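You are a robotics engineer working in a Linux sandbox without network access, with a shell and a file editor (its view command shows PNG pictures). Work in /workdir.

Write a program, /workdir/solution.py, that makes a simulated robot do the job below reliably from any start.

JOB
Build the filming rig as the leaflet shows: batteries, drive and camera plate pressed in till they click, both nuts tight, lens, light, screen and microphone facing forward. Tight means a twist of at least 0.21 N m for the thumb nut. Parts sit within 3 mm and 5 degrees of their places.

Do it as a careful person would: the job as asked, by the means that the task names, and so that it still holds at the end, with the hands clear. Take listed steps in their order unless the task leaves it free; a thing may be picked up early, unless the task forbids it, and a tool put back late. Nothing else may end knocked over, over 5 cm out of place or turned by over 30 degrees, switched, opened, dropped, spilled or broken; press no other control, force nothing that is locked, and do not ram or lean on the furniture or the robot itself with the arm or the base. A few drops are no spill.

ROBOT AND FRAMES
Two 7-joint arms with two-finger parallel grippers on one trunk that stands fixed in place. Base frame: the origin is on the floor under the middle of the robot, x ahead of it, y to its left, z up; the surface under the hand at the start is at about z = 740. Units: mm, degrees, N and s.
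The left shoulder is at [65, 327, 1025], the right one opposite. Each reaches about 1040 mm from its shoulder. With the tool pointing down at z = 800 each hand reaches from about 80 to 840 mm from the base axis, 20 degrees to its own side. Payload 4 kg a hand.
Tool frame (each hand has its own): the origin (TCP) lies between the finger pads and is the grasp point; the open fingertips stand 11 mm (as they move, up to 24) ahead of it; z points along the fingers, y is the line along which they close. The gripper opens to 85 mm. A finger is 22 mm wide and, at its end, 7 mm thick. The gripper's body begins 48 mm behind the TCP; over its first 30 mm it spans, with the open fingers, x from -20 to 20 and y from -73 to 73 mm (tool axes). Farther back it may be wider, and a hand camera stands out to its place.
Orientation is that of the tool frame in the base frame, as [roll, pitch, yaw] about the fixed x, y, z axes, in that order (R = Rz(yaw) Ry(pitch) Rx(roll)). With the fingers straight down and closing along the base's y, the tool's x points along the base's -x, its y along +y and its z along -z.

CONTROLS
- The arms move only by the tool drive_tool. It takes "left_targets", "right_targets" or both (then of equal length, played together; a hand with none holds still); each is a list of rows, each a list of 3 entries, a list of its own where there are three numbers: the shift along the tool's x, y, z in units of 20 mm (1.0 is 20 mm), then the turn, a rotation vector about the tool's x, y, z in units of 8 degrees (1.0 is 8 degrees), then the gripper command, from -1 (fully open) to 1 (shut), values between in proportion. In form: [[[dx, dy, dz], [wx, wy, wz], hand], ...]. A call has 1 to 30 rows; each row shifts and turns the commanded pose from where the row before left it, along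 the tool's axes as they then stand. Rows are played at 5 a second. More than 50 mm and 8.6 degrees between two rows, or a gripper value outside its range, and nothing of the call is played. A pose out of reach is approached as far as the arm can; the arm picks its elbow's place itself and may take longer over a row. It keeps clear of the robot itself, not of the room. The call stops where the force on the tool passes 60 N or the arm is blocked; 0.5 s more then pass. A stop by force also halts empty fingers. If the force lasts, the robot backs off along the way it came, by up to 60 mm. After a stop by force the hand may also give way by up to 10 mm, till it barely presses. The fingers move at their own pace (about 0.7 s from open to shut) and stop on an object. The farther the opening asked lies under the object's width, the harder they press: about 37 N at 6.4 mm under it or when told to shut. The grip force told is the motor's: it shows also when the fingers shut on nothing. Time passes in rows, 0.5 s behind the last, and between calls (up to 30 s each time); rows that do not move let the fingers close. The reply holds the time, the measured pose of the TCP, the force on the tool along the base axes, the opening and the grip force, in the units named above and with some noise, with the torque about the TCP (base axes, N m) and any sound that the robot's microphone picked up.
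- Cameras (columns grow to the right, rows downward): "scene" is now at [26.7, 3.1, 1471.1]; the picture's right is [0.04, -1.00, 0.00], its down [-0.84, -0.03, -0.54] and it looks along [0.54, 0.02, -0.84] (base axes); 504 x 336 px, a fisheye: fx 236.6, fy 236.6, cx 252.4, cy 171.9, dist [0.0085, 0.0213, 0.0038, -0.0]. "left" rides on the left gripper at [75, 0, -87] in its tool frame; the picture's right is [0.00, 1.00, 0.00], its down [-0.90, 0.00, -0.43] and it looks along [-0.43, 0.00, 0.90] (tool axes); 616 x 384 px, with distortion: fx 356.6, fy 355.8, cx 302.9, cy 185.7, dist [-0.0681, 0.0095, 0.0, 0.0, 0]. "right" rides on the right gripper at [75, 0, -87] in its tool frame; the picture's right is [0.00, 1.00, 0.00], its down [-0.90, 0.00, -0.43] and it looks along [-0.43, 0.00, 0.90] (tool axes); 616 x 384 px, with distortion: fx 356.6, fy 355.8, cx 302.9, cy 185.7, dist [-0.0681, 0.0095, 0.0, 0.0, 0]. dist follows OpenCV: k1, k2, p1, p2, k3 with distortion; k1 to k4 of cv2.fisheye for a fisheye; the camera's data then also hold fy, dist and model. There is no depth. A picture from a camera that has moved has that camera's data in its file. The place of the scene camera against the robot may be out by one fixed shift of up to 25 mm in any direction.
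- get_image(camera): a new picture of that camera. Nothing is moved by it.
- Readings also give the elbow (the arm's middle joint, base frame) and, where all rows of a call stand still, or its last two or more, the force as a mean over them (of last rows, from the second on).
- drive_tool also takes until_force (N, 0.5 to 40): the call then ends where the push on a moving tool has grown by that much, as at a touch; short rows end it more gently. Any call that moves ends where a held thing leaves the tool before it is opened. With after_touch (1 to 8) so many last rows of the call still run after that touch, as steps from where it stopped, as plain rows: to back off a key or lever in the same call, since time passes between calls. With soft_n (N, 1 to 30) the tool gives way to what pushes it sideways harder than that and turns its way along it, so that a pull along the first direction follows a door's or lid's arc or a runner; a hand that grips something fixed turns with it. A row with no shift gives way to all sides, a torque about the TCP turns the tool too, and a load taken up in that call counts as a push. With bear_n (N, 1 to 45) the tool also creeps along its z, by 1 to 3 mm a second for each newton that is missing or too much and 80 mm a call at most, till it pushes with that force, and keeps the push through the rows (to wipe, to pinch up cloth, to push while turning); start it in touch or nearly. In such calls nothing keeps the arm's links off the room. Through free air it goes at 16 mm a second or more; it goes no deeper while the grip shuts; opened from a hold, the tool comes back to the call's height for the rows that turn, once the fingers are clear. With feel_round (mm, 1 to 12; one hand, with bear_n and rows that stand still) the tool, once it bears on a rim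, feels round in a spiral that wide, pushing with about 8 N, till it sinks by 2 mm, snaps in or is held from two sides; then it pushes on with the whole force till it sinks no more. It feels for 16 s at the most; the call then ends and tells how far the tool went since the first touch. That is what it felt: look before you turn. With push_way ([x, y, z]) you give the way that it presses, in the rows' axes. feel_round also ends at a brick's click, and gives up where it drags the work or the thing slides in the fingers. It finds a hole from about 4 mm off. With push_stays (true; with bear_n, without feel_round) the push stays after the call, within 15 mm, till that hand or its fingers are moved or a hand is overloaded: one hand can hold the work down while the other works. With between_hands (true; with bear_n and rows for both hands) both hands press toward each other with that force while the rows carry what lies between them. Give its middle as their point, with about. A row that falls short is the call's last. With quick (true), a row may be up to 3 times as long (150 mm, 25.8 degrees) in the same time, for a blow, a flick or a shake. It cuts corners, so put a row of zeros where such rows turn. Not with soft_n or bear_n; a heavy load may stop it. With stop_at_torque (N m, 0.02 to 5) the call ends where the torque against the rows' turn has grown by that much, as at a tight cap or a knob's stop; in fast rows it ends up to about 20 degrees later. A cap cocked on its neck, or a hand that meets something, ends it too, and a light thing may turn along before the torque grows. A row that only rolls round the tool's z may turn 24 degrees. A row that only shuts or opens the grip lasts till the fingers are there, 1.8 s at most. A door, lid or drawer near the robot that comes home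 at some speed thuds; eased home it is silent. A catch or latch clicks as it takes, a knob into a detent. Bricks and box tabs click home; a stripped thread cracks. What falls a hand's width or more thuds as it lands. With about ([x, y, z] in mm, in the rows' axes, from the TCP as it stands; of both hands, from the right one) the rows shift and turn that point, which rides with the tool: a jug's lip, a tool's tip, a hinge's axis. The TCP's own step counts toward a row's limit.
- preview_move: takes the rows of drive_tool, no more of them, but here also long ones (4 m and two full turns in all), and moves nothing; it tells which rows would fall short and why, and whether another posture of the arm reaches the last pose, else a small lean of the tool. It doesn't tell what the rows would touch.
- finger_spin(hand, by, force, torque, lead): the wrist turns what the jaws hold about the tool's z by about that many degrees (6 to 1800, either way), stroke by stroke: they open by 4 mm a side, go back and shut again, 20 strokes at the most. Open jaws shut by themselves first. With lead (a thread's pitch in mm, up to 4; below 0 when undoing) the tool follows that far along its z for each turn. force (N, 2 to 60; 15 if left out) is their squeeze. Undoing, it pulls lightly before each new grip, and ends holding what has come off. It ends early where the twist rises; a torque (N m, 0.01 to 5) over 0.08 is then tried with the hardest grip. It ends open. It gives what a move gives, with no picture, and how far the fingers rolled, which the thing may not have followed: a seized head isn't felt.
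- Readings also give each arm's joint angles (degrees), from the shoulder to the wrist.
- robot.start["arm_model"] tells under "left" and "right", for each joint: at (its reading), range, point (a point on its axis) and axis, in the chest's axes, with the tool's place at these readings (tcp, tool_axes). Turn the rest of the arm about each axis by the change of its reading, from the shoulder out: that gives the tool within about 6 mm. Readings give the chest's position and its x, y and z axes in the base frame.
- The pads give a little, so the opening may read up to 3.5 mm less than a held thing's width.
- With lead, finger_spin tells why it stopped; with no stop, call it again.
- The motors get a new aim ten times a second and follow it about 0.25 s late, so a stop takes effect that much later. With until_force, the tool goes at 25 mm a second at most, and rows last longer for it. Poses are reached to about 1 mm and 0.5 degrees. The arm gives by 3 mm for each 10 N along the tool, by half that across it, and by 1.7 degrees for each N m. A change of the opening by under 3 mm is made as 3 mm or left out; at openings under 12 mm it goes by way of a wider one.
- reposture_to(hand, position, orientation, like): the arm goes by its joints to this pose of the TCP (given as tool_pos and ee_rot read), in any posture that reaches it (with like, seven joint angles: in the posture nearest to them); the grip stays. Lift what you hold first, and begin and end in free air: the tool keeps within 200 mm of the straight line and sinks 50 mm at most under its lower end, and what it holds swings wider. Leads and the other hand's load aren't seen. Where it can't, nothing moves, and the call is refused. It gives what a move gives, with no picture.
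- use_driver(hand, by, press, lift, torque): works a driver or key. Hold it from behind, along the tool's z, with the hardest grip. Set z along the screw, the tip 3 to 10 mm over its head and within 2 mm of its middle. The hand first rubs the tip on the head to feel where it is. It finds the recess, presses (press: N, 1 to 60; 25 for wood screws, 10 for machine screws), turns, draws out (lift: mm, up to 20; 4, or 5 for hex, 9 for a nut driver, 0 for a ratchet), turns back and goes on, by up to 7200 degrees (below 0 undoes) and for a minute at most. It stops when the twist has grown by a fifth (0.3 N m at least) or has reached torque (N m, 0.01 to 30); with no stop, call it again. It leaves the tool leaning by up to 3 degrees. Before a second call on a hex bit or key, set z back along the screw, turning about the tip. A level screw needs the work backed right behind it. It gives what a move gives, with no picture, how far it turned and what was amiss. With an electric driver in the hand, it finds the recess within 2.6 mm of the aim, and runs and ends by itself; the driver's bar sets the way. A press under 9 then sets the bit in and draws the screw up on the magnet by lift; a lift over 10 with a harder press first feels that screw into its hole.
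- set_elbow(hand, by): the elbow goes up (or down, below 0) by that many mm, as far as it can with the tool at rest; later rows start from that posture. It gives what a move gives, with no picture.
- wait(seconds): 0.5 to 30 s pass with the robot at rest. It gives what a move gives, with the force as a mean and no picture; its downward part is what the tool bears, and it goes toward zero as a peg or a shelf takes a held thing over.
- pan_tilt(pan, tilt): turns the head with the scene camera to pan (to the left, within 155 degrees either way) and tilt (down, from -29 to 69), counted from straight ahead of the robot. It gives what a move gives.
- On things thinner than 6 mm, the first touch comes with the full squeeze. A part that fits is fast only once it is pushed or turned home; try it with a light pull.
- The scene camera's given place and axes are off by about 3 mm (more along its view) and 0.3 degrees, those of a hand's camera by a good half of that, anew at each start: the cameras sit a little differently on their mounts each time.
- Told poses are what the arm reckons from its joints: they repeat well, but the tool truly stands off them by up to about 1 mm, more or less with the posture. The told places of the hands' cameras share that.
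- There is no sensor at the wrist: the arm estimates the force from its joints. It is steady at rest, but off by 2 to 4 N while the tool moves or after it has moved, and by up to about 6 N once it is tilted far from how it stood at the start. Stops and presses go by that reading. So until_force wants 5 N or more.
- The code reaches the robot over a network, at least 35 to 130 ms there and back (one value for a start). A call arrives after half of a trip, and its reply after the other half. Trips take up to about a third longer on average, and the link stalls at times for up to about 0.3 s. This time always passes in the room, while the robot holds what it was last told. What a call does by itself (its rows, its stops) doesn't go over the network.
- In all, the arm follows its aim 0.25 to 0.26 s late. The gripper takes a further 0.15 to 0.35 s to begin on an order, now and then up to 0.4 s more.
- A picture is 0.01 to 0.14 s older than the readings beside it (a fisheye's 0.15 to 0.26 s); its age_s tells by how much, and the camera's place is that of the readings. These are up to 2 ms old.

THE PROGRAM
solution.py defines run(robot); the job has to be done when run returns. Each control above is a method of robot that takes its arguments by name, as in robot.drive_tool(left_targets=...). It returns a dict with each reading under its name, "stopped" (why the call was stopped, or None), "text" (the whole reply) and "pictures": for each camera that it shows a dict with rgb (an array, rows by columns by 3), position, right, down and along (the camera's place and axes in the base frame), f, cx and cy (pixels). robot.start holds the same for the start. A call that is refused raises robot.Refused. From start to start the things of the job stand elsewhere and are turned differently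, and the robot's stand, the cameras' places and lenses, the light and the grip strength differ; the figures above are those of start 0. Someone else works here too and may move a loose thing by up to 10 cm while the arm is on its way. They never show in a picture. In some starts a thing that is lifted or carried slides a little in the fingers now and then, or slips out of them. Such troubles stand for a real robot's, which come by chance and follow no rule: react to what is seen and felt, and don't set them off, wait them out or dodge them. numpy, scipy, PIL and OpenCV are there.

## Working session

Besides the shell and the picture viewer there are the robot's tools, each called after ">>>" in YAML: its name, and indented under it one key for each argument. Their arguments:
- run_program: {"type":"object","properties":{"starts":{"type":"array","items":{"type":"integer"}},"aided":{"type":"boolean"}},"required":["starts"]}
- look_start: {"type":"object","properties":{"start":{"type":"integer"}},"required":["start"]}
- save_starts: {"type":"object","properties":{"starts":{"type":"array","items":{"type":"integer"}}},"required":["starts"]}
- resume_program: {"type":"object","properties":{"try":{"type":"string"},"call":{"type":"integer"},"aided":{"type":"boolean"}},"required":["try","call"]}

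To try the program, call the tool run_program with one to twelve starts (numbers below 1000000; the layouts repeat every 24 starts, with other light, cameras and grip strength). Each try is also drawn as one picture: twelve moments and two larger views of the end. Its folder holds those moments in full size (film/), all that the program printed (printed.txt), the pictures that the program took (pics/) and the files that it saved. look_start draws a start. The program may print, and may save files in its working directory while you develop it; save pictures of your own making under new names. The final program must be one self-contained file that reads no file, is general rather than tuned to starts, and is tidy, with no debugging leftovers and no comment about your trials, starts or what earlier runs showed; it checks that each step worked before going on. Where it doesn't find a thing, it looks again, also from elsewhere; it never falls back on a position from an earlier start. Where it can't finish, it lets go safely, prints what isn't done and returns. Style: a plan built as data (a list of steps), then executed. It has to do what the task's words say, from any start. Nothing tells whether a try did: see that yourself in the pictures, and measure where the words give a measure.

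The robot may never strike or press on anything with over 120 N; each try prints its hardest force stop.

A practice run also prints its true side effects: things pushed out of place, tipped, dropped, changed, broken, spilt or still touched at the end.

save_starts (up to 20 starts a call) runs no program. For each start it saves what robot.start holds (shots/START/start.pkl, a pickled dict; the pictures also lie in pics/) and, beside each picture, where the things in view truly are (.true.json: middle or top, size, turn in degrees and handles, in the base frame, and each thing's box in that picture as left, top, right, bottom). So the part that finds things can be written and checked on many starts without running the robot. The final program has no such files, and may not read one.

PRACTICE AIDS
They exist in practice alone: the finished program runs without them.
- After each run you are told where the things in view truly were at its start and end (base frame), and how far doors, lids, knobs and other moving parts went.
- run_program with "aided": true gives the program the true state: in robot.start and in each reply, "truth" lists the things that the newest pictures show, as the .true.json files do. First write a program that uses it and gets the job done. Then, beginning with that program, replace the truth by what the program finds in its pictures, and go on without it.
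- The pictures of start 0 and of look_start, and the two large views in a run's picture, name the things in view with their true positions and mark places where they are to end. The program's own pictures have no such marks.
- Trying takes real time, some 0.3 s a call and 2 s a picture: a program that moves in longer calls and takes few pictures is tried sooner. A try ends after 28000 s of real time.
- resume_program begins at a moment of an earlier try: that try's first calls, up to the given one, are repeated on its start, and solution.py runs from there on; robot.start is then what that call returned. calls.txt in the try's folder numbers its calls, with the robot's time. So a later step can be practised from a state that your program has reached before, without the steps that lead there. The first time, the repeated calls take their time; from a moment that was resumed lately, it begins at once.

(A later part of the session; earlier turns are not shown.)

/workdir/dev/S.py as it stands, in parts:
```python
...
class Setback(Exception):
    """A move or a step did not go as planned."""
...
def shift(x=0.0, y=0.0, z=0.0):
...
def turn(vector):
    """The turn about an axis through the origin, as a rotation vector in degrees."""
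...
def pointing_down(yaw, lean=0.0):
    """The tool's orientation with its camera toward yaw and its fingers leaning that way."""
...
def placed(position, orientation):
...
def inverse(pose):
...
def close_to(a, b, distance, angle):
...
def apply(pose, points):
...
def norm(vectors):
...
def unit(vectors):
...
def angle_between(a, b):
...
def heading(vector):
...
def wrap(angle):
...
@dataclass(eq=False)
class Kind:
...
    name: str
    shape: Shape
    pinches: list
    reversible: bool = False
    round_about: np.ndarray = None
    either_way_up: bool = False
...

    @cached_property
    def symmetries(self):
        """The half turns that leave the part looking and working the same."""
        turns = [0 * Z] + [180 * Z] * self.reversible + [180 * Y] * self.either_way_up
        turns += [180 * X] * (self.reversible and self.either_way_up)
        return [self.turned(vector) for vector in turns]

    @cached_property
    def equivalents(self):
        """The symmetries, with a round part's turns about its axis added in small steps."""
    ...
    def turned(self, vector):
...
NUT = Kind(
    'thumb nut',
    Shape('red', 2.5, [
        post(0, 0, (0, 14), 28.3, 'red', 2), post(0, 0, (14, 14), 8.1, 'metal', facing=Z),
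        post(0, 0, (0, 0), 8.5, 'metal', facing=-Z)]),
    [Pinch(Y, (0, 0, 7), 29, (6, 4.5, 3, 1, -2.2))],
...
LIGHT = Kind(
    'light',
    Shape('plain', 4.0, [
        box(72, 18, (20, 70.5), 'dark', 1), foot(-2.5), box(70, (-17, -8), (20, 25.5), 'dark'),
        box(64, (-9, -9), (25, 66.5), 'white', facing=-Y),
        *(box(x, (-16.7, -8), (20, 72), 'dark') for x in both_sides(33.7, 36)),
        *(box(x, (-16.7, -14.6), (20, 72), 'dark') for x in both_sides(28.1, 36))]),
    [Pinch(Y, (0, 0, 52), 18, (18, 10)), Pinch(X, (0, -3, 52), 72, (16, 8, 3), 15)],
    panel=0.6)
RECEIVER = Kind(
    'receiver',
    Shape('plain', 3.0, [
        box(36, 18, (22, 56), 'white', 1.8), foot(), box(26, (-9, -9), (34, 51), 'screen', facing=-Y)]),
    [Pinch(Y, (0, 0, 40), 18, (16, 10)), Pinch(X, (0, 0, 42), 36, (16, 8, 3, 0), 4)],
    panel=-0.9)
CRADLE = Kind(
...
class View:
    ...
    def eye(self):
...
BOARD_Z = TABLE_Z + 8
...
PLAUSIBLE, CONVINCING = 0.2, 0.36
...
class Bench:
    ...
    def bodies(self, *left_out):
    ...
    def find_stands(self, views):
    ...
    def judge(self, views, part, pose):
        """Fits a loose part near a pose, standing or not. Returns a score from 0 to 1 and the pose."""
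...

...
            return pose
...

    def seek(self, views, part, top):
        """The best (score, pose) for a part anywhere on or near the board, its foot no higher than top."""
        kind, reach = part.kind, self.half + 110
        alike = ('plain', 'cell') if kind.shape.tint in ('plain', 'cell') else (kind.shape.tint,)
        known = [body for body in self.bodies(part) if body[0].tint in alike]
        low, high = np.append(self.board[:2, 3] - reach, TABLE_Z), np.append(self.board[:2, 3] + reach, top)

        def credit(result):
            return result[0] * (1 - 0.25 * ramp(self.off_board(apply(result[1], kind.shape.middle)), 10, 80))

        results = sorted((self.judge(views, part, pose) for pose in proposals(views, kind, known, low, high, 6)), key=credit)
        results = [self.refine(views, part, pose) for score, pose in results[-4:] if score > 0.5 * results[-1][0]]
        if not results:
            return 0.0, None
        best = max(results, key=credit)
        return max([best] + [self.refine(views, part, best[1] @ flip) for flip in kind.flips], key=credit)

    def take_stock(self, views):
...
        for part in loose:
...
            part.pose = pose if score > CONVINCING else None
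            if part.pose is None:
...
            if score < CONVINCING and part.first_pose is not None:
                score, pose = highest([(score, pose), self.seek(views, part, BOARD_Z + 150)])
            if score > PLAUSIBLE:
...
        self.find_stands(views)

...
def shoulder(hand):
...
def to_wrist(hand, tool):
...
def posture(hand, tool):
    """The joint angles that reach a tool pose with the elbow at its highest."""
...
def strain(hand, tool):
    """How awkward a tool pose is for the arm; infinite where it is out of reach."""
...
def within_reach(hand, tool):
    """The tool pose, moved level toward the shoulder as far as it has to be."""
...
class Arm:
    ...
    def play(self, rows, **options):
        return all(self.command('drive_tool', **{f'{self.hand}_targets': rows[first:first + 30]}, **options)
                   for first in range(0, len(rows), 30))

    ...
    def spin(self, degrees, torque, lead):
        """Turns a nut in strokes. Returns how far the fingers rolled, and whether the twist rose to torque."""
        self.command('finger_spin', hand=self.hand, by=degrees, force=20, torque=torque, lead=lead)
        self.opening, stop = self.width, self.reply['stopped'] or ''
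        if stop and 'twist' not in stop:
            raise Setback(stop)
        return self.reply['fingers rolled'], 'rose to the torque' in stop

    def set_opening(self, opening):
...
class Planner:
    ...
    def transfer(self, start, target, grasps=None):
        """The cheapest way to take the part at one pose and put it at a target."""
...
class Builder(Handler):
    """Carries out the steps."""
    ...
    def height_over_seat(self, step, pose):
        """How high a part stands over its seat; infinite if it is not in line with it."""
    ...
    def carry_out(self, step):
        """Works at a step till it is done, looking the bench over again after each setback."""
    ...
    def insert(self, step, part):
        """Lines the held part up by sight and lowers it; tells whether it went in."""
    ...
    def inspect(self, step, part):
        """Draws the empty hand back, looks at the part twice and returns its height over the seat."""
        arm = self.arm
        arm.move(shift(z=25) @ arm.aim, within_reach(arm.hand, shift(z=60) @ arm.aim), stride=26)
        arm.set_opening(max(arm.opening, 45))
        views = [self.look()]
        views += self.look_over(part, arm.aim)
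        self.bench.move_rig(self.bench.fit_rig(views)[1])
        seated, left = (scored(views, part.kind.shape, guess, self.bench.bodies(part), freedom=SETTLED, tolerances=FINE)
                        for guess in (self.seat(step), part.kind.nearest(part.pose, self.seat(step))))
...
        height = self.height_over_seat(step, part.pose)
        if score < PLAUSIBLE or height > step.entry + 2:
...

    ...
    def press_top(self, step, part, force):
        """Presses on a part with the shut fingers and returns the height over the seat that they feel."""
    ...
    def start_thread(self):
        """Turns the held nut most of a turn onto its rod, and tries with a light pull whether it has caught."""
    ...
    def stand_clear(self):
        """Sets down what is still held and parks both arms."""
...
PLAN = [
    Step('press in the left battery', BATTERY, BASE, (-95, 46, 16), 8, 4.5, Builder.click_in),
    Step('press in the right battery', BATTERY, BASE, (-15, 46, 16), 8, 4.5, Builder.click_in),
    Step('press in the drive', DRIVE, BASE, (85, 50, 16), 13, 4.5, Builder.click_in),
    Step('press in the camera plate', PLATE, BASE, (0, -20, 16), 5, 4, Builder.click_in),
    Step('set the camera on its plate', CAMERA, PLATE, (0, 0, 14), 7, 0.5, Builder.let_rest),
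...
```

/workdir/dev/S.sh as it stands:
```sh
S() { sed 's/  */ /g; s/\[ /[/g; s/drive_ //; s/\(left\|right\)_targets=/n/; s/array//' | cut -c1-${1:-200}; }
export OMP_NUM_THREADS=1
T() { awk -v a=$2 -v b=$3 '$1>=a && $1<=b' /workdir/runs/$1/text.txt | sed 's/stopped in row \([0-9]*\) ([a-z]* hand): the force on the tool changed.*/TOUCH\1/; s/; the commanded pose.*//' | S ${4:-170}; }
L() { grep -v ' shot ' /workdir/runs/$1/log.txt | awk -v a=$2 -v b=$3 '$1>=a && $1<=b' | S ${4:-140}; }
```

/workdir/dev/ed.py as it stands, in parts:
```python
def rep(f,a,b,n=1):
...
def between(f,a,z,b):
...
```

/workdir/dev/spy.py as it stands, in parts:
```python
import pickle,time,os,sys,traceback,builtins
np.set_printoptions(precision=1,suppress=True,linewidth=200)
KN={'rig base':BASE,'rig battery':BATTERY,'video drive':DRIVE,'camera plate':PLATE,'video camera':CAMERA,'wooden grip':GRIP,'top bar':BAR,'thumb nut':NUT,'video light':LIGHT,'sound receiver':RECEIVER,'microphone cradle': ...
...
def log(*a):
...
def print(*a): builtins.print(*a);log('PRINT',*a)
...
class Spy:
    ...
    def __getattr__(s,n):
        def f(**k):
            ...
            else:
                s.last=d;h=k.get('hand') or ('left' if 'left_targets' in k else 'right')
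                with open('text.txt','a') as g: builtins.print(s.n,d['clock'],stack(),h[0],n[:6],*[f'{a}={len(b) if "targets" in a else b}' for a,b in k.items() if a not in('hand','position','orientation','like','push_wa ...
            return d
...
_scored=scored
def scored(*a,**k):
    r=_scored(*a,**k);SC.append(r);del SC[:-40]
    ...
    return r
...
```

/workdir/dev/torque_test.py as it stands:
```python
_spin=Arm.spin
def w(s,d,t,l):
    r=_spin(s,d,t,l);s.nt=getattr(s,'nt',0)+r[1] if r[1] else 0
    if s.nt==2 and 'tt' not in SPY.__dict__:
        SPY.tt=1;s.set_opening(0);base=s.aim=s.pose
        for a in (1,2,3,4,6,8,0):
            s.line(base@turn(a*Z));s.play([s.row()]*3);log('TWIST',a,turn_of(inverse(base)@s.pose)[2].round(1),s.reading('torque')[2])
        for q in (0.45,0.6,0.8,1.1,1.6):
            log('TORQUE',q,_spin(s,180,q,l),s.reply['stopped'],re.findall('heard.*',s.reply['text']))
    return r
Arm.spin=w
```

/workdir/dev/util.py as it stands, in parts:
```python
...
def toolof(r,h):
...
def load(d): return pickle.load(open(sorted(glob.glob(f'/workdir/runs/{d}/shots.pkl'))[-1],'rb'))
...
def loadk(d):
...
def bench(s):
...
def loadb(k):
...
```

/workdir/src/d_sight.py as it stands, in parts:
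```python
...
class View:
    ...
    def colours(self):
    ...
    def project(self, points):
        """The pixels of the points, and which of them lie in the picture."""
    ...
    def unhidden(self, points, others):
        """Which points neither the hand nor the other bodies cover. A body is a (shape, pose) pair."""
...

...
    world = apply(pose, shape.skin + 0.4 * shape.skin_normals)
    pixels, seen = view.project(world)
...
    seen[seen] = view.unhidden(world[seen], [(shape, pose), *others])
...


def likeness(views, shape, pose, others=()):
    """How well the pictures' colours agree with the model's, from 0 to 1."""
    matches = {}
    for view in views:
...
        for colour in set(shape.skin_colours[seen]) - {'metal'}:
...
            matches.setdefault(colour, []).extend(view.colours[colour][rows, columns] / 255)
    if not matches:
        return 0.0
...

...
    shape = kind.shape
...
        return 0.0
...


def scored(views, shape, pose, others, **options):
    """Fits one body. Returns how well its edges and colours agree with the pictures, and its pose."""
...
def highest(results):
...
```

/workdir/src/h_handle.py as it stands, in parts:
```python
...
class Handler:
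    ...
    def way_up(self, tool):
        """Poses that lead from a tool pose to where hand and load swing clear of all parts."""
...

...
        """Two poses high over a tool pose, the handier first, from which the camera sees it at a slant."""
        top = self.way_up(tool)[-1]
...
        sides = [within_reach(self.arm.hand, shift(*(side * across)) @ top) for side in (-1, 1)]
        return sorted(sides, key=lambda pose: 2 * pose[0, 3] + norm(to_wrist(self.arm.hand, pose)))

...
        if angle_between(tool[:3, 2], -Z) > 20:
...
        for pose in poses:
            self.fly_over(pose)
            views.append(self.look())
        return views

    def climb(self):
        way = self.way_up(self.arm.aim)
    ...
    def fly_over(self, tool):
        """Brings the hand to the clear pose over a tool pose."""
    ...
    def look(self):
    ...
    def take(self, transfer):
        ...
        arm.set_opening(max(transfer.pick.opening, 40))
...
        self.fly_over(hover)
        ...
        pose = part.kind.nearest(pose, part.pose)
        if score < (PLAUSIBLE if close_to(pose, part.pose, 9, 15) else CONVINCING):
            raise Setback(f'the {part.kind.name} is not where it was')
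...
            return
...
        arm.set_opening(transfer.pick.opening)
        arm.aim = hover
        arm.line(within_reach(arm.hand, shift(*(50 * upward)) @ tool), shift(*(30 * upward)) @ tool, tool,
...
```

```bash
cd /workdir/dev && source S.sh; python3 - <<'E'
from ed import *
between('d','def likeness(','    if not matches:','''def skin_pixels(view, shape, pose, others):
    """Which skin points a view shows, their (rows, columns), and how squarely each faces the camera."""
    world = apply(pose, shape.skin + 0.4 * shape.skin_normals)
    pixels, seen = view.project(world)
    squareness = np.sum(unit(view.eye - world) @ pose[:3, :3] * shape.skin_normals, axis=1)
    seen &= squareness > 0.2
    seen[seen] = view.unhidden(world[seen], [(shape, pose), *others])
    return seen, pixels[seen, ::-1].round().astype(int).T, squareness[seen]


def likeness(views, shape, pose, others=()):
    """How well the pictures' colours agree with the model's, from 0 to 1."""
    matches = {}
    for view in views:
        seen, pixels, _ = skin_pixels(view, shape, pose, others)
        for colour in set(shape.skin_colours[seen]) - {'metal'}:
            rows, columns = pixels[:, shape.skin_colours[seen] == colour]
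            matches.setdefault(colour, []).extend(view.colours[colour][rows, columns] / 255)
''')
rep('d','''def scored(''','''def panel_vote(view, kind, pose, others):
    """Positive if a view shows a part's screen or lamp where this pose has it, negative if it shows none there."""
    shape = kind.shape
    seen, (rows, columns), squareness = skin_pixels(view, shape, pose, others)
    light, body = np.log(view.smooth[rows, columns, 0] + 8), shape.skin_colours[seen] == shape.solids[0].colour
    panel = ~body & (shape.skin_colours[seen] != 'metal')
    if min(panel.sum(), body.sum()) < 4:
        return 0.0
    contrast = np.percentile((light[panel] - np.median(light[body])) / kind.panel, 65)
    return np.sum(squareness[panel] ** 2) * np.clip(contrast - 0.5, -0.5, 0.5)


def scored(''')
rep('c','''    either_way_up: bool = False

    @cached_property
    def symmetries''','''    either_way_up: bool = False
    panel: float = 0.0

    @cached_property
    def symmetries''')
rep('c','''class Kind:
''','''class Kind:
    """A kind of part. panel is the log of how much brighter than its body the screen or lamp on its front is."""
''')
rep('c',"72, (16, 8, 3), 15)])","72, (16, 8, 3), 15)],\n    panel=0.6)")
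rep('c',"36, (16, 8, 3, 0), 4)])","36, (16, 8, 3, 0), 4)],\n    panel=-0.9)")
rep('e','''    def seek(self''','''    def faced(self, views, part, pose):
        """The pose, turned round if the part's screen or lamp is rather seen on the other side."""
        if not part.kind.panel:
            return pose
        return max(pose, pose @ part.kind.turned(180 * Z),
                   key=lambda way: sum(panel_vote(view, part.kind, way, self.bodies(part)) for view in views))

    def seek(self''')
between('e','    def take_stock(','        self.find_stands(views)','''    def take_stock(self, views):
        """Confirms the loose parts where they were, and seeks those that are not clearly there."""
        loose, doubtful = [part for part in self.parts if not part.in_rig and not part.grasp], []
        for part in loose:
            score, pose = (0.0, None) if part.pose is None else self.judge(views, part, part.pose)
            part.pose = pose if score > CONVINCING else None
            if part.pose is None:
                doubtful.append((part, (1.1 * score, pose)))
        for part, as_before in doubtful:
            score, pose = highest([as_before, self.seek(views, part, BOARD_Z + 16)])
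            if score < CONVINCING and part.first_pose is not None:
                score, pose = highest([(score, pose), self.seek(views, part, BOARD_Z + 150)])
            if score > PLAUSIBLE:
                part.pose = self.faced(views, part, pose)
                part.first_pose = part.pose if part.first_pose is None else part.first_pose
''')
between('h','    def asides(self','    def climb(','''    def asides(self, tool, distance=70):
        """Two poses high over a tool pose, the handier first, from which the camera sees it at a slant."""
        top = self.way_up(tool)[-1]
        across = distance * unit(top[:3, 1] * [1, 1, 0])
        sides = [within_reach(self.arm.hand, shift(*(side * across)) @ top) for side in (-1, 1)]
        return sorted(sides, key=lambda pose: 2 * pose[0, 3] + norm(to_wrist(self.arm.hand, pose)))

    def look_over(self, part, tool):
        """Views of a part at a tool pose: upright ones if the tool leans far, and one of a panel or its back."""
        poses, views, outward = self.asides(tool)[:1], [], heading(tool[:3, 3] - shoulder(self.arm.hand))
        if angle_between(tool[:3, 2], -Z) > 20:
            poses = self.asides(placed(tool[:3, 3], pointing_down(outward)))
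        if part.kind.panel:
            yaw = outward + wrap(2 * (heading(part.pose[:, 1]) + 90 - outward)) / 2
            poses.insert(0, self.asides(placed(tool[:3, 3], pointing_down(yaw)), 125)[0])
        for pose in poses:
            self.fly_over(pose)
            views.append(self.look())
        return views

''')
rep('h',"self.look_over(hover)","self.look_over(part, hover)")
between('h',"        as_planned = close_to(pose, part.pose, 5, 6)","        arm.set_opening(transfer.pick.opening)\n",'''        if score < (PLAUSIBLE if close_to(pose, part.pose, 9, 15) else CONVINCING):
            raise Setback(f'the {part.kind.name} is not where it was')
        planned, part.pose = part.pose, self.bench.faced(views, part, pose)
        if not close_to(part.pose, planned, 5, 6):
            return
        tool = part.pose @ inverse(planned) @ tool
''')
rep('i',"self.look_over(arm.aim)","self.look_over(part, arm.aim)")
rep('i','''        score, part.pose = seated if seated[0] > 0.95 * left[0] else left
''','''        score, pose = seated if seated[0] > 0.95 * left[0] else left
        part.pose = self.bench.faced(views, part, pose)
''')
E
python3 build.py spy.py torque_test.py stress.py; grep -n -B3 -A22 'def take(self' ../src/h_handle.py | tail -22
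cat > t.py <<'E'
from util import *
import os
for d in sorted(glob.glob('/workdir/runs/01[134]*')):
    A=loadk(os.path.basename(d));S=A[:22];M={s['cam']:s['mount'] for s in A};V=[view(s,M) for s in S[:20]];b=bench(S[20])
    for K in (RECEIVER,LIGHT):
        p=part(b,K);t=[t for s in S for t in s['truth'] if KN.get(t['name']) is K][0]
        P=p.pose if abs(wrap(heading(p.pose[:,0])-t['yaw']))<90 else p.pose@K.turned(180*Z)
        print([round(float(sum(panel_vote(v,K,Q,b.bodies(p)) for v in V)),1) for Q in (P,P@K.turned(180*Z))],end='')
    print(end=' | ')
E
python3 t.py
```

```text
148-        """Looks at a part once more from close by; if it lies as planned, grips it and lifts it."""
149-        arm, part, grasp, tool = self.use(transfer.hand), transfer.part, transfer.grasp, transfer.pick.tool
150-        upward = unit(Z - tool[2, 1] * tool[:3, 1])
151-        hover = within_reach(arm.hand, shift(*(65 * upward)) @ tool)
152-        self.climb()
153-        arm.set_opening(max(transfer.pick.opening, 40))
154-        views = self.look_over(part, hover)
155-        self.fly_over(hover)
156-        self.come_down(hover)
157-        views.append(self.look())
158-        score, pose = self.bench.refine(views, part, part.pose)
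159-        pose = part.kind.nearest(pose, part.pose)
160-        if score < (PLAUSIBLE if close_to(pose, part.pose, 9, 15) else CONVINCING):
161-            raise Setback(f'the {part.kind.name} is not where it was')
162-        planned, part.pose = part.pose, self.bench.faced(views, part, pose)
163-        if not close_to(part.pose, planned, 5, 6):
164-            return
165-        tool = part.pose @ inverse(planned) @ tool
166-        arm.set_opening(transfer.pick.opening)
167-        arm.aim = hover
168-        arm.line(within_reach(arm.hand, shift(*(50 * upward)) @ tool), shift(*(30 * upward)) @ tool, tool,
169-                 stride=5, until_force=TOUCH + 1)
[2.1, -4.7][0.0, -22.7] | [21.5, -6.2][13.6, -4.6] | [0.0, -2.9][12.7, -1.8] | [13.0, -2.8][29.2, -1.7] | [0.0, -2.0][6.5, -11.6] | [5.6, -11.8][14.5, -11.7] | [2.8, -6.5][0.0, -21.9] | [0.7, -8.2][0.0, -6.3] | [12.9, -2.8][30.3, -1.7] | [5.1, -3.6][22.4, -2.0] | [0.0, -12.4][4.9, -38.6] | [5.6, -13.0][15.1, -10.8] | [0.7, -11.1][1.9, -8.7] | [13.0, -5.0][14.8, -11.1] | [8.5, -1.3][2.4, -19.9] | [6.0, -1.5][6.7, -1.1] | [0.0, 0.0][26.7, -1.0] | [2.0, -15.4][1.3, -25.5] | 
```

```bash
cd /workdir/dev && source S.sh; python3 - <<'E'
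from ed import *
between('e','    def take_stock(','        self.find_stands(views)','''    def take_stock(self, views):
        """Confirms the loose parts where they were, and seeks those that are not clearly there."""
        loose = [part for part in self.parts if not part.in_rig and not part.grasp]
        for part in [part for part in loose if part.pose is not None]:
            score, pose = self.judge(views, part, part.pose)
            part.pose = pose if score > CONVINCING else None
        for part in [part for part in loose if part.pose is None]:
            score, pose = self.seek(views, part, BOARD_Z + 16)
            if score < CONVINCING and part.first_pose is not None:
                score, pose = highest([(score, pose), self.seek(views, part, BOARD_Z + 150)])
            if score > PLAUSIBLE:
                part.pose = self.faced(views, part, pose)
                part.first_pose = part.pose if part.first_pose is None else part.first_pose
''')
E
python3 build.py spy.py torque_test.py stress.py
cat > mock.py <<'E'
"Kinematic mock: catches crashes and wrong goals without the simulator."
from util import *
import S as M
class R:
    Refused=KeyError
    def __init__(s): s.start=pickle.load(open(glob.glob('/workdir/shots/*/start.pkl')[0],'rb'));s.d=dict(s.start,stopped=None,text='heard: snap')
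    def put(s,h,T): s.d=dict(s.d);s.d[h+'_tool_pos']=T[:3,3];s.d[h+'_ee_rot']=Rotation.from_matrix(T[:3,:3]).as_euler('xyz',degrees=True);s.d['stopped']=None;return s.d
    def drive_tool(s,**k):
        h='left' if 'left_targets' in k else 'right';T=toolof(s.d,h)
        for a,b,g in k[h+'_targets']:
            assert norm(np.array(a))<2.5 and norm(np.array(b))<1.07 and abs(g)<=1
            T=T@shift(*np.multiply(a,20))@turn(np.multiply(b,8))
        w=(1-g)*42.5;s.d=dict(s.d);s.d[h+'_grip_width']=s.w if w==0 else w
        return s.put(h,T)
    def reposture_to(s,hand,position,orientation,like):
        T=toolof({'h_tool_pos':position,'h_ee_rot':orientation},'h')
        if strain(hand,T)==np.inf: print('   strain',[f.name for f in __import__('traceback').extract_stack()][-6:-3],posture(hand,T).round())
        return s.put(hand,T)
    def finger_spin(s,**k): return dict(s.d,stopped='twist rose to the torque',**{'fingers rolled':2200})
    def get_image(s,camera): return s.start
r=R();B=Builder(r);B.bench=loadb(sys.argv[1])
M.scored=lambda v,sh,p,o,**k:(.6,p);M.fit=lambda *a,**k:(np.eye(4),.6);M.panel_vote=lambda *a:0
t0=B.take
def take(t): r.w=t.grasp.width;t0(t)
B.take=take;B.set_down0=B.set_down
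def st():
    B.set_down=lambda:0
    try: Builder.start_thread(B)
    except Setback: pass
    B.set_down=B.set_down0
B.start_thread=st
lo=B.lower
def lower(step,seated,early):
    assert B.height_over_seat(step,seated@inverse(B.arm.load.grasp.tool))<.1;return lo(step,seated,early)
B.lower=lower
for s in PLAN:
    B.carry_out(s)
    if s.kind is not NUT:
        try: B.press_top(s,[p for p in B.bench.rig if p.kind is s.kind and B.height_over_seat(s,p.pose)<1][0],10)
        except Setback as e: print('  press:',e)
B.stand_clear();print('ok')
E
python3 mock.py 49 2>&1 | tail -20 | S
```

```text
ok
```

```bash
cd /workdir/dev && source S.sh; python3 mock.py 50 2>&1 | tail | S; python3 mock.py 57 2>&1 | tail | S; tail -5 ../solution.py
```

```text
ok
ok
    except (Setback,StopIteration) as e:
        log('FAILED',step.title,repr(e));s.recover()
        if s.arm.load: s.set_down()
Builder.carry_out=w
def print(*a): log('PRINT',*a)
```

>>> run_program:
  starts: [53,54,56,60,63,64,65,67]
  aided: true

```text
start 53: the program ran to its end; ended at 2311 s after 1167 calls; force stops 0; side effects: rig mic was dropped, not set down; rig grip0 was dropped, not set down; rig drive was dropped, not set down; picture: runs/015_start53/film.png
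truly, at the start (base frame, mm): rig base middle [522.0, -39.0, 814.0], turned -97.0 degrees; wooden grip middle [767.0, 135.0, 798.0], turned -103.0 degrees; wooden grip middle [784.0, -263.0, 798.0], turned 100.0 degrees; video camera middle [578.0, 279.0, 784.0], turned 84.0 degrees; top bar middle [661.0, -540.0, 757.0], turned 6.0 degrees; video light middle [737.0, -410.0, 784.0], turned 23.0 degrees; warm filter middle [685.0, 300.0, 779.0], turned 0.0 degrees; sound receiver middle [700.0, 121.0, 776.0], turned 120.0 degrees; microphone cradle middle [568.0, -459.0, 770.0], turned 163.0 degrees; microphone middle [477.0, -270.0, 761.0], turned 43.0 degrees; rig battery middle [779.0, -36.0, 761.0], turned 34.0 degrees; thumb nut middle [497.0, 301.0, 755.0], turned 140.0 degrees; rig battery middle [764.0, -118.0, 761.0], turned 78.0 degrees; thumb nut middle [641.0, -319.0, 755.0], turned 165.0 degrees; video drive middle [735.0, -180.0, 778.0], turned 0.0 degrees; camera plate middle [476.0, 166.0, 758.0], turned -19.0 degrees
truly, at the end (base frame, mm): rig base middle [522.0, -39.0, 814.0], turned -97.0 degrees; wooden grip middle [489.0, -145.0, 814.0], turned 101.0 degrees; wooden grip middle [516.0, 73.0, 814.0], turned -129.0 degrees; video camera middle [485.0, -34.0, 814.0], turned -98.0 degrees; top bar middle [503.0, -36.0, 874.0], turned 83.0 degrees; video light middle [510.0, 24.0, 908.0], turned -98.0 degrees; warm filter middle [503.0, 24.0, 929.0], turned -98.0 degrees; sound receiver middle [504.0, -36.0, 900.0], turned -97.0 degrees; microphone cradle middle [496.0, -95.0, 894.0], turned -97.0 degrees; microphone middle [497.0, -95.0, 912.0], turned -97.0 degrees; rig battery middle [779.0, -36.0, 761.0], turned 34.0 degrees; thumb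 nut middle [517.0, 73.0, 879.0], turned -175.0 degrees; rig battery middle [580.0, 50.0, 777.0], turned 83.0 degrees; thumb nut middle [641.0, -319.0, 755.0], turned 165.0 degrees; camera plate middle [503.0, -36.0, 775.0], turned -97.0 degrees

start 54: the program ran to its end; ended at 3303 s after 1712 calls; force stops 0; side effects: rig plate was dropped, not set down; rig light was dropped, not set down; rig grip0 was dropped, not set down; rig drive was dropped, not set down; rig camera was dropped, not set down; picture: runs/015_start54/film.png
truly, at the start (base frame, mm): rig base middle [435.0, -40.0, 814.0], turned -90.0 degrees; wooden grip middle [630.0, 249.0, 798.0], turned -45.0 degrees; wooden grip middle [573.0, -235.0, 798.0], turned -160.0 degrees; video camera middle [353.0, 373.0, 784.0], turned 162.0 degrees; top bar middle [478.0, -459.0, 764.0], turned 0.0 degrees; video light middle [601.0, -287.0, 784.0], turned -178.0 degrees; warm filter middle [535.0, 350.0, 779.0], turned 0.0 degrees; sound receiver middle [491.0, 265.0, 776.0], turned -5.0 degrees; microphone cradle middle [468.0, -224.0, 770.0], turned 30.0 degrees; microphone middle [446.0, -340.0, 766.0], turned -90.0 degrees; rig battery middle [591.0, 140.0, 761.0], turned 67.0 degrees; thumb nut middle [300.0, 165.0, 753.0], turned 60.0 degrees; rig battery middle [599.0, -43.0, 761.0], turned 75.0 degrees; thumb nut middle [299.0, -231.0, 753.0], turned -180.0 degrees; video drive middle [585.0, -130.0, 778.0], turned 0.0 degrees; camera plate middle [456.0, 142.0, 758.0], turned 65.0 degrees
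truly, at the end (base frame, mm): rig base middle [435.0, -40.0, 814.0], turned -90.0 degrees; wooden grip middle [415.0, 71.0, 814.0], turned 13.0 degrees; wooden grip middle [415.0, -149.0, 814.0], turned 132.0 degrees; video camera middle [398.0, -39.0, 814.0], turned -90.0 degrees; top bar middle [415.0, -39.0, 874.0], turned 90.0 degrees; video light middle [414.0, 21.0, 908.0], turned -90.0 degrees; warm filter middle [407.0, 21.0, 929.0], turned -90.0 degrees; sound receiver middle [415.0, -39.0, 900.0], turned -91.0 degrees; microphone cradle middle [457.0, -203.0, 762.0], turned -29.0 degrees; microphone middle [446.0, -340.0, 766.0], turned -90.0 degrees; rig battery middle [481.0, 55.0, 777.0], turned 90.0 degrees; thumb nut middle [299.0, 165.0, 753.0], turned 59.0 degrees; rig battery middle [599.0, -43.0, 761.0], turned 75.0 degrees; thumb nut middle [415.0, 70.0, 879.0], turned -49.0 degrees; video drive middle [485.0, -125.0, 794.0], turned 90.0 degrees
CRASH RuntimeError('generator raised StopIteration')

start 56: the program ran to its end; ended at 2634 s after 1296 calls; force stops 0; side effects: none; picture: runs/015_start56/film.png
truly, at the start (base frame, mm): rig base middle [535.0, -37.0, 814.0], turned -91.0 degrees; wooden grip middle [644.0, 293.0, 798.0], turned -55.0 degrees; wooden grip middle [623.0, -405.0, 798.0], turned 179.0 degrees; video camera middle [495.0, 399.0, 784.0], turned -163.0 degrees; top bar middle [608.0, -452.0, 766.0], turned -176.0 degrees; video light middle [664.0, -257.0, 784.0], turned 117.0 degrees; warm filter middle [639.0, 352.0, 779.0], turned -1.0 degrees; sound receiver middle [708.0, -83.0, 776.0], turned -54.0 degrees; microphone cradle middle [574.0, -280.0, 770.0], turned -58.0 degrees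; microphone middle [542.0, -337.0, 766.0], turned -91.0 degrees; rig battery middle [578.0, 177.0, 761.0], turned -57.0 degrees; thumb nut middle [410.0, 260.0, 755.0], turned -117.0 degrees; rig battery middle [650.0, -186.0, 761.0], turned 173.0 degrees; thumb nut middle [395.0, -185.0, 752.0], turned -12.0 degrees; video drive middle [684.0, -128.0, 778.0], turned -1.0 degrees; camera plate middle [507.0, 146.0, 758.0], turned -2.0 degrees
truly, at the end (base frame, mm): rig base middle [536.0, -37.0, 814.0], turned -91.0 degrees; wooden grip middle [517.0, 74.0, 814.0], turned -71.0 degrees; wooden grip middle [514.0, -146.0, 814.0], turned 102.0 degrees; video camera middle [498.0, -35.0, 814.0], turned -92.0 degrees; top bar middle [516.0, -35.0, 874.0], turned -91.0 degrees; video light middle [517.0, 24.0, 908.0], turned -92.0 degrees; warm filter middle [510.0, 25.0, 929.0], turned 88.0 degrees; sound receiver middle [640.0, -76.0, 757.0], turned 151.0 degrees; microphone cradle middle [516.0, -96.0, 894.0], turned -91.0 degrees; microphone middle [516.0, -96.0, 912.0], turned -91.0 degrees; rig battery middle [583.0, 58.0, 777.0], turned 89.0 degrees; thumb nut middle [518.0, 74.0, 879.0], turned -80.0 degrees; rig battery middle [650.0, -186.0, 761.0], turned 173.0 degrees; thumb nut middle [394.0, -185.0, 752.0], turned -13.0 degrees

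start 60: the program ran to its end; ended at 2032 s after 1046 calls; force stops 0; side effects: rig plate was dropped, not set down; rig mic was dropped, not set down; rig drive was dropped, not set down; picture: runs/015_start60/film.png
truly, at the start (base frame, mm): rig base middle [551.0, -64.0, 814.0], turned -92.0 degrees; wooden grip middle [719.0, 243.0, 798.0], turned -36.0 degrees; wooden grip middle [675.0, -395.0, 798.0], turned 85.0 degrees; video camera middle [462.0, 350.0, 784.0], turned -143.0 degrees; top bar middle [557.0, -537.0, 755.0], turned -179.0 degrees; video light middle [716.0, -304.0, 784.0], turned -124.0 degrees; warm filter middle [635.0, 306.0, 779.0], turned 1.0 degrees; sound receiver middle [588.0, 152.0, 776.0], turned -66.0 degrees; microphone cradle middle [412.0, -206.0, 770.0], turned -20.0 degrees; microphone middle [513.0, -383.0, 761.0], turned -171.0 degrees; rig battery middle [719.0, 29.0, 761.0], turned -38.0 degrees; thumb nut middle [423.0, -124.0, 755.0], turned 10.0 degrees; rig battery middle [726.0, 115.0, 761.0], turned 27.0 degrees; thumb nut middle [449.0, -369.0, 755.0], turned 92.0 degrees; video drive middle [690.0, -173.0, 778.0], turned 1.0 degrees; camera plate middle [414.0, 138.0, 758.0], turned 113.0 degrees
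truly, at the end (base frame, mm): rig base middle [551.0, -64.0, 814.0], turned -92.0 degrees; wooden grip middle [536.0, 47.0, 814.0], turned -23.0 degrees; wooden grip middle [527.0, -173.0, 814.0], turned -96.0 degrees; video camera middle [514.0, -61.0, 814.0], turned -92.0 degrees; top bar middle [531.0, -63.0, 874.0], turned -93.0 degrees; video light middle [533.0, -3.0, 908.0], turned -93.0 degrees; warm filter middle [526.0, -3.0, 929.0], turned -93.0 degrees; sound receiver middle [531.0, -62.0, 900.0], turned -93.0 degrees; microphone middle [529.0, -123.0, 912.0], turned -93.0 degrees; rig battery middle [719.0, 29.0, 761.0], turned -38.0 degrees; thumb nut middle [536.0, 47.0, 879.0], turned 38.0 degrees; rig battery middle [601.0, 29.0, 777.0], turned 88.0 degrees; thumb nut middle [444.0, -370.0, 755.0], turned 90.0 degrees

start 63: the program ran to its end; ended at 1885 s after 973 calls; force stops 0; side effects: none; picture: runs/015_start63/film.png
truly, at the start (base frame, mm): rig base middle [554.0, -73.0, 814.0], turned 92.0 degrees; wooden grip middle [752.0, 159.0, 798.0], turned 95.0 degrees; wooden grip middle [792.0, -317.0, 798.0], turned -164.0 degrees; video camera middle [528.0, 216.0, 784.0], turned 11.0 degrees; top bar middle [635.0, -483.0, 766.0], turned 1.0 degrees; video light middle [716.0, -359.0, 784.0], turned -64.0 degrees; warm filter middle [688.0, 292.0, 779.0], turned 1.0 degrees; sound receiver middle [790.0, 107.0, 776.0], turned 24.0 degrees; microphone cradle middle [472.0, -410.0, 770.0], turned 45.0 degrees; microphone middle [605.0, -398.0, 766.0], turned -89.0 degrees; rig battery middle [767.0, 250.0, 761.0], turned 48.0 degrees; thumb nut middle [487.0, 306.0, 755.0], turned 121.0 degrees; rig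 battery middle [672.0, -2.0, 761.0], turned 60.0 degrees; thumb nut middle [465.0, -339.0, 755.0], turned 59.0 degrees; video drive middle [743.0, -187.0, 778.0], turned 1.0 degrees; camera plate middle [461.0, 113.0, 758.0], turned 112.0 degrees
truly, at the end (base frame, mm): rig base middle [554.0, -73.0, 814.0], turned 92.0 degrees; wooden grip middle [571.0, 38.0, 814.0], turned 49.0 degrees; wooden grip middle [577.0, -182.0, 814.0], turned -44.0 degrees; video camera middle [593.0, -71.0, 815.0], turned 92.0 degrees; top bar middle [574.0, -71.0, 874.0], turned 91.0 degrees; video light middle [636.0, -470.0, 784.0], turned -2.0 degrees; warm filter middle [689.0, 293.0, 779.0], turned 1.0 degrees; sound receiver middle [574.0, -71.0, 900.0], turned 91.0 degrees; microphone cradle middle [573.0, -11.0, 894.0], turned 91.0 degrees; microphone middle [605.0, -398.0, 766.0], turned -89.0 degrees; rig battery middle [767.0, 250.0, 761.0], turned 48.0 degrees; thumb nut middle [487.0, 306.0, 755.0], turned 121.0 degrees; rig battery middle [510.0, -169.0, 777.0], turned -88.0 degrees; thumb nut middle [577.0, -182.0, 879.0], turned -153.0 degrees; video drive middle [502.0, 11.0, 794.0], turned 92.0 degrees
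CRASH RuntimeError('generator raised StopIteration')

start 64: the program ran to its end; ended at 2824 s after 1424 calls; force stops 0; side effects: none; picture: runs/015_start64/film.png
truly, at the start (base frame, mm): rig base middle [535.0, -90.0, 814.0], turned -90.0 degrees; wooden grip middle [649.0, 180.0, 798.0], turned 140.0 degrees; wooden grip middle [742.0, -437.0, 798.0], turned -118.0 degrees; video camera middle [485.0, 259.0, 784.0], turned 36.0 degrees; top bar middle [602.0, -535.0, 758.0], turned -57.0 degrees; video light middle [635.0, -280.0, 784.0], turned 75.0 degrees; warm filter middle [635.0, 300.0, 779.0], turned 0.0 degrees; sound receiver middle [595.0, 157.0, 776.0], turned -179.0 degrees; microphone cradle middle [448.0, -465.0, 770.0], turned 120.0 degrees; microphone middle [546.0, -390.0, 766.0], turned -90.0 degrees; rig battery middle [723.0, -130.0, 761.0], turned -20.0 degrees; thumb nut middle [406.0, -28.0, 755.0], turned -104.0 degrees; rig battery middle [708.0, 61.0, 761.0], turned 62.0 degrees; thumb nut middle [398.0, -376.0, 752.0], turned 30.0 degrees; video drive middle [685.0, -180.0, 778.0], turned 0.0 degrees; camera plate middle [530.0, 101.0, 758.0], turned -179.0 degrees
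truly, at the end (base frame, mm): rig base middle [536.0, -90.0, 814.0], turned -90.0 degrees; wooden grip middle [515.0, -200.0, 814.0], turned 150.0 degrees; wooden grip middle [516.0, 20.0, 814.0], turned -43.0 degrees; video camera middle [498.0, -90.0, 814.0], turned -90.0 degrees; top bar middle [516.0, -89.0, 874.0], turned 90.0 degrees; video light middle [515.0, -29.0, 908.0], turned -92.0 degrees; warm filter middle [508.0, -28.0, 929.0], turned 88.0 degrees; sound receiver middle [495.0, 158.0, 776.0], turned -45.0 degrees; microphone cradle middle [515.0, -149.0, 894.0], turned 90.0 degrees; microphone middle [517.0, -149.0, 912.0], turned -90.0 degrees; rig battery middle [723.0, -130.0, 761.0], turned -20.0 degrees; thumb nut middle [516.0, 20.0, 879.0], turned -135.0 degrees; rig battery middle [582.0, 5.0, 777.0], turned 90.0 degrees; thumb nut middle [397.0, -376.0, 752.0], turned 30.0 degrees

start 65: the program ran to its end; ended at 3194 s after 1567 calls; force stops 0; side effects: rig mount on the floor; rig light was dropped, not set down; rig grip0 was dropped, not set down; rig camera was dropped, not set down; picture: runs/015_start65/film.png
truly, at the start (base frame, mm): rig base middle [435.0, -40.0, 814.0], turned -90.0 degrees; wooden grip middle [584.0, 303.0, 798.0], turned -35.0 degrees; wooden grip middle [554.0, -335.0, 798.0], turned 62.0 degrees; video camera middle [430.0, 349.0, 784.0], turned 79.0 degrees; top bar middle [475.0, -425.0, 766.0], turned 0.0 degrees; video light middle [617.0, -284.0, 784.0], turned -88.0 degrees; warm filter middle [535.0, 350.0, 779.0], turned 0.0 degrees; sound receiver middle [591.0, 50.0, 776.0], turned -130.0 degrees; microphone cradle middle [313.0, -59.0, 770.0], turned 76.0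 degrees; microphone middle [381.0, -339.0, 761.0], turned -125.0 degrees; rig battery middle [593.0, 155.0, 761.0], turned -27.0 degrees; thumb nut middle [306.0, 155.0, 755.0], turned -114.0 degrees; rig battery middle [599.0, -50.0, 761.0], turned -145.0 degrees; thumb nut middle [330.0, -139.0, 755.0], turned 73.0 degrees; video drive middle [585.0, -130.0, 778.0], turned 0.0 degrees; camera plate middle [461.0, 223.0, 758.0], turned 146.0 degrees
truly, at the end (base frame, mm): rig base middle [433.0, -40.0, 814.0], turned -91.0 degrees; wooden grip middle [412.0, -149.0, 814.0], turned -76.0 degrees; wooden grip middle [415.0, 70.0, 814.0], turned 61.0 degrees; video camera middle [396.0, -40.0, 815.0], turned -91.0 degrees; top bar middle [414.0, -39.0, 874.0], turned 89.0 degrees; video light middle [414.0, 21.0, 908.0], turned -91.0 degrees; warm filter middle [407.0, 20.0, 929.0], turned 89.0 degrees; sound receiver middle [413.0, -39.0, 900.0], turned -91.0 degrees; microphone middle [381.0, -339.0, 761.0], turned -125.0 degrees; rig battery middle [481.0, 54.0, 777.0], turned 89.0 degrees; thumb nut middle [415.0, 70.0, 879.0], turned -51.0 degrees; rig battery middle [599.0, -50.0, 761.0], turned -145.0 degrees; thumb nut middle [330.0, -139.0, 755.0], turned 73.0 degrees; video drive middle [483.0, -126.0, 794.0], turned -91.0 degrees
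CRASH RuntimeError('generator raised StopIteration')

start 67: the program ran to its end; ended at 1750 s after 910 calls; force stops 0; side effects: none; picture: runs/015_start67/film.png
truly, at the start (base frame, mm): rig base middle [585.0, -80.0, 814.0], turned -90.0 degrees; wooden grip middle [773.0, 225.0, 798.0], turned 84.0 degrees; wooden grip middle [728.0, -335.0, 798.0], turned -44.0 degrees; video camera middle [574.0, 273.0, 784.0], turned -111.0 degrees; top bar middle [628.0, -512.0, 761.0], turned -139.0 degrees; video light middle [725.0, -252.0, 784.0], turned 133.0 degrees; warm filter middle [684.0, 311.0, 779.0], turned 0.0 degrees; sound receiver middle [688.0, 176.0, 776.0], turned 178.0 degrees; microphone cradle middle [462.0, -230.0, 770.0], turned 176.0 degrees; microphone middle [597.0, -380.0, 766.0], turned -90.0 degrees; rig battery middle [711.0, -29.0, 761.0], turned 14.0 degrees; thumb nut middle [485.0, 166.0, 755.0], turned -59.0 degrees; rig battery middle [706.0, -97.0, 761.0], turned 162.0 degrees; thumb nut middle [445.0, 18.0, 752.0], turned -163.0 degrees; video drive middle [736.0, -169.0, 778.0], turned 0.0 degrees; camera plate middle [568.0, 110.0, 758.0], turned 118.0 degrees
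truly, at the end (base frame, mm): rig base middle [586.0, -80.0, 814.0], turned -90.0 degrees; wooden grip middle [565.0, 30.0, 814.0], turned -38.0 degrees; wooden grip middle [566.0, -190.0, 814.0], turned 150.0 degrees; video camera middle [548.0, -81.0, 814.0], turned -90.0 degrees; top bar middle [566.0, -79.0, 874.0], turned -90.0 degrees; video light middle [565.0, -20.0, 908.0], turned -90.0 degrees; warm filter middle [558.0, -20.0, 929.0], turned 90.0 degrees; sound receiver middle [566.0, -79.0, 900.0], turned -90.0 degrees; microphone middle [566.0, -139.0, 912.0], turned -90.0 degrees; rig battery middle [632.0, 15.0, 777.0], turned 90.0 degrees; thumb nut middle [565.0, 30.0, 879.0], turned 5.0 degrees; rig battery middle [706.0, -98.0, 761.0], turned 162.0 degrees; thumb nut middle [444.0, 18.0, 751.0], turned -164.0 degrees; video drive middle [636.0, -165.0, 794.0], turned -90.0 degrees
```

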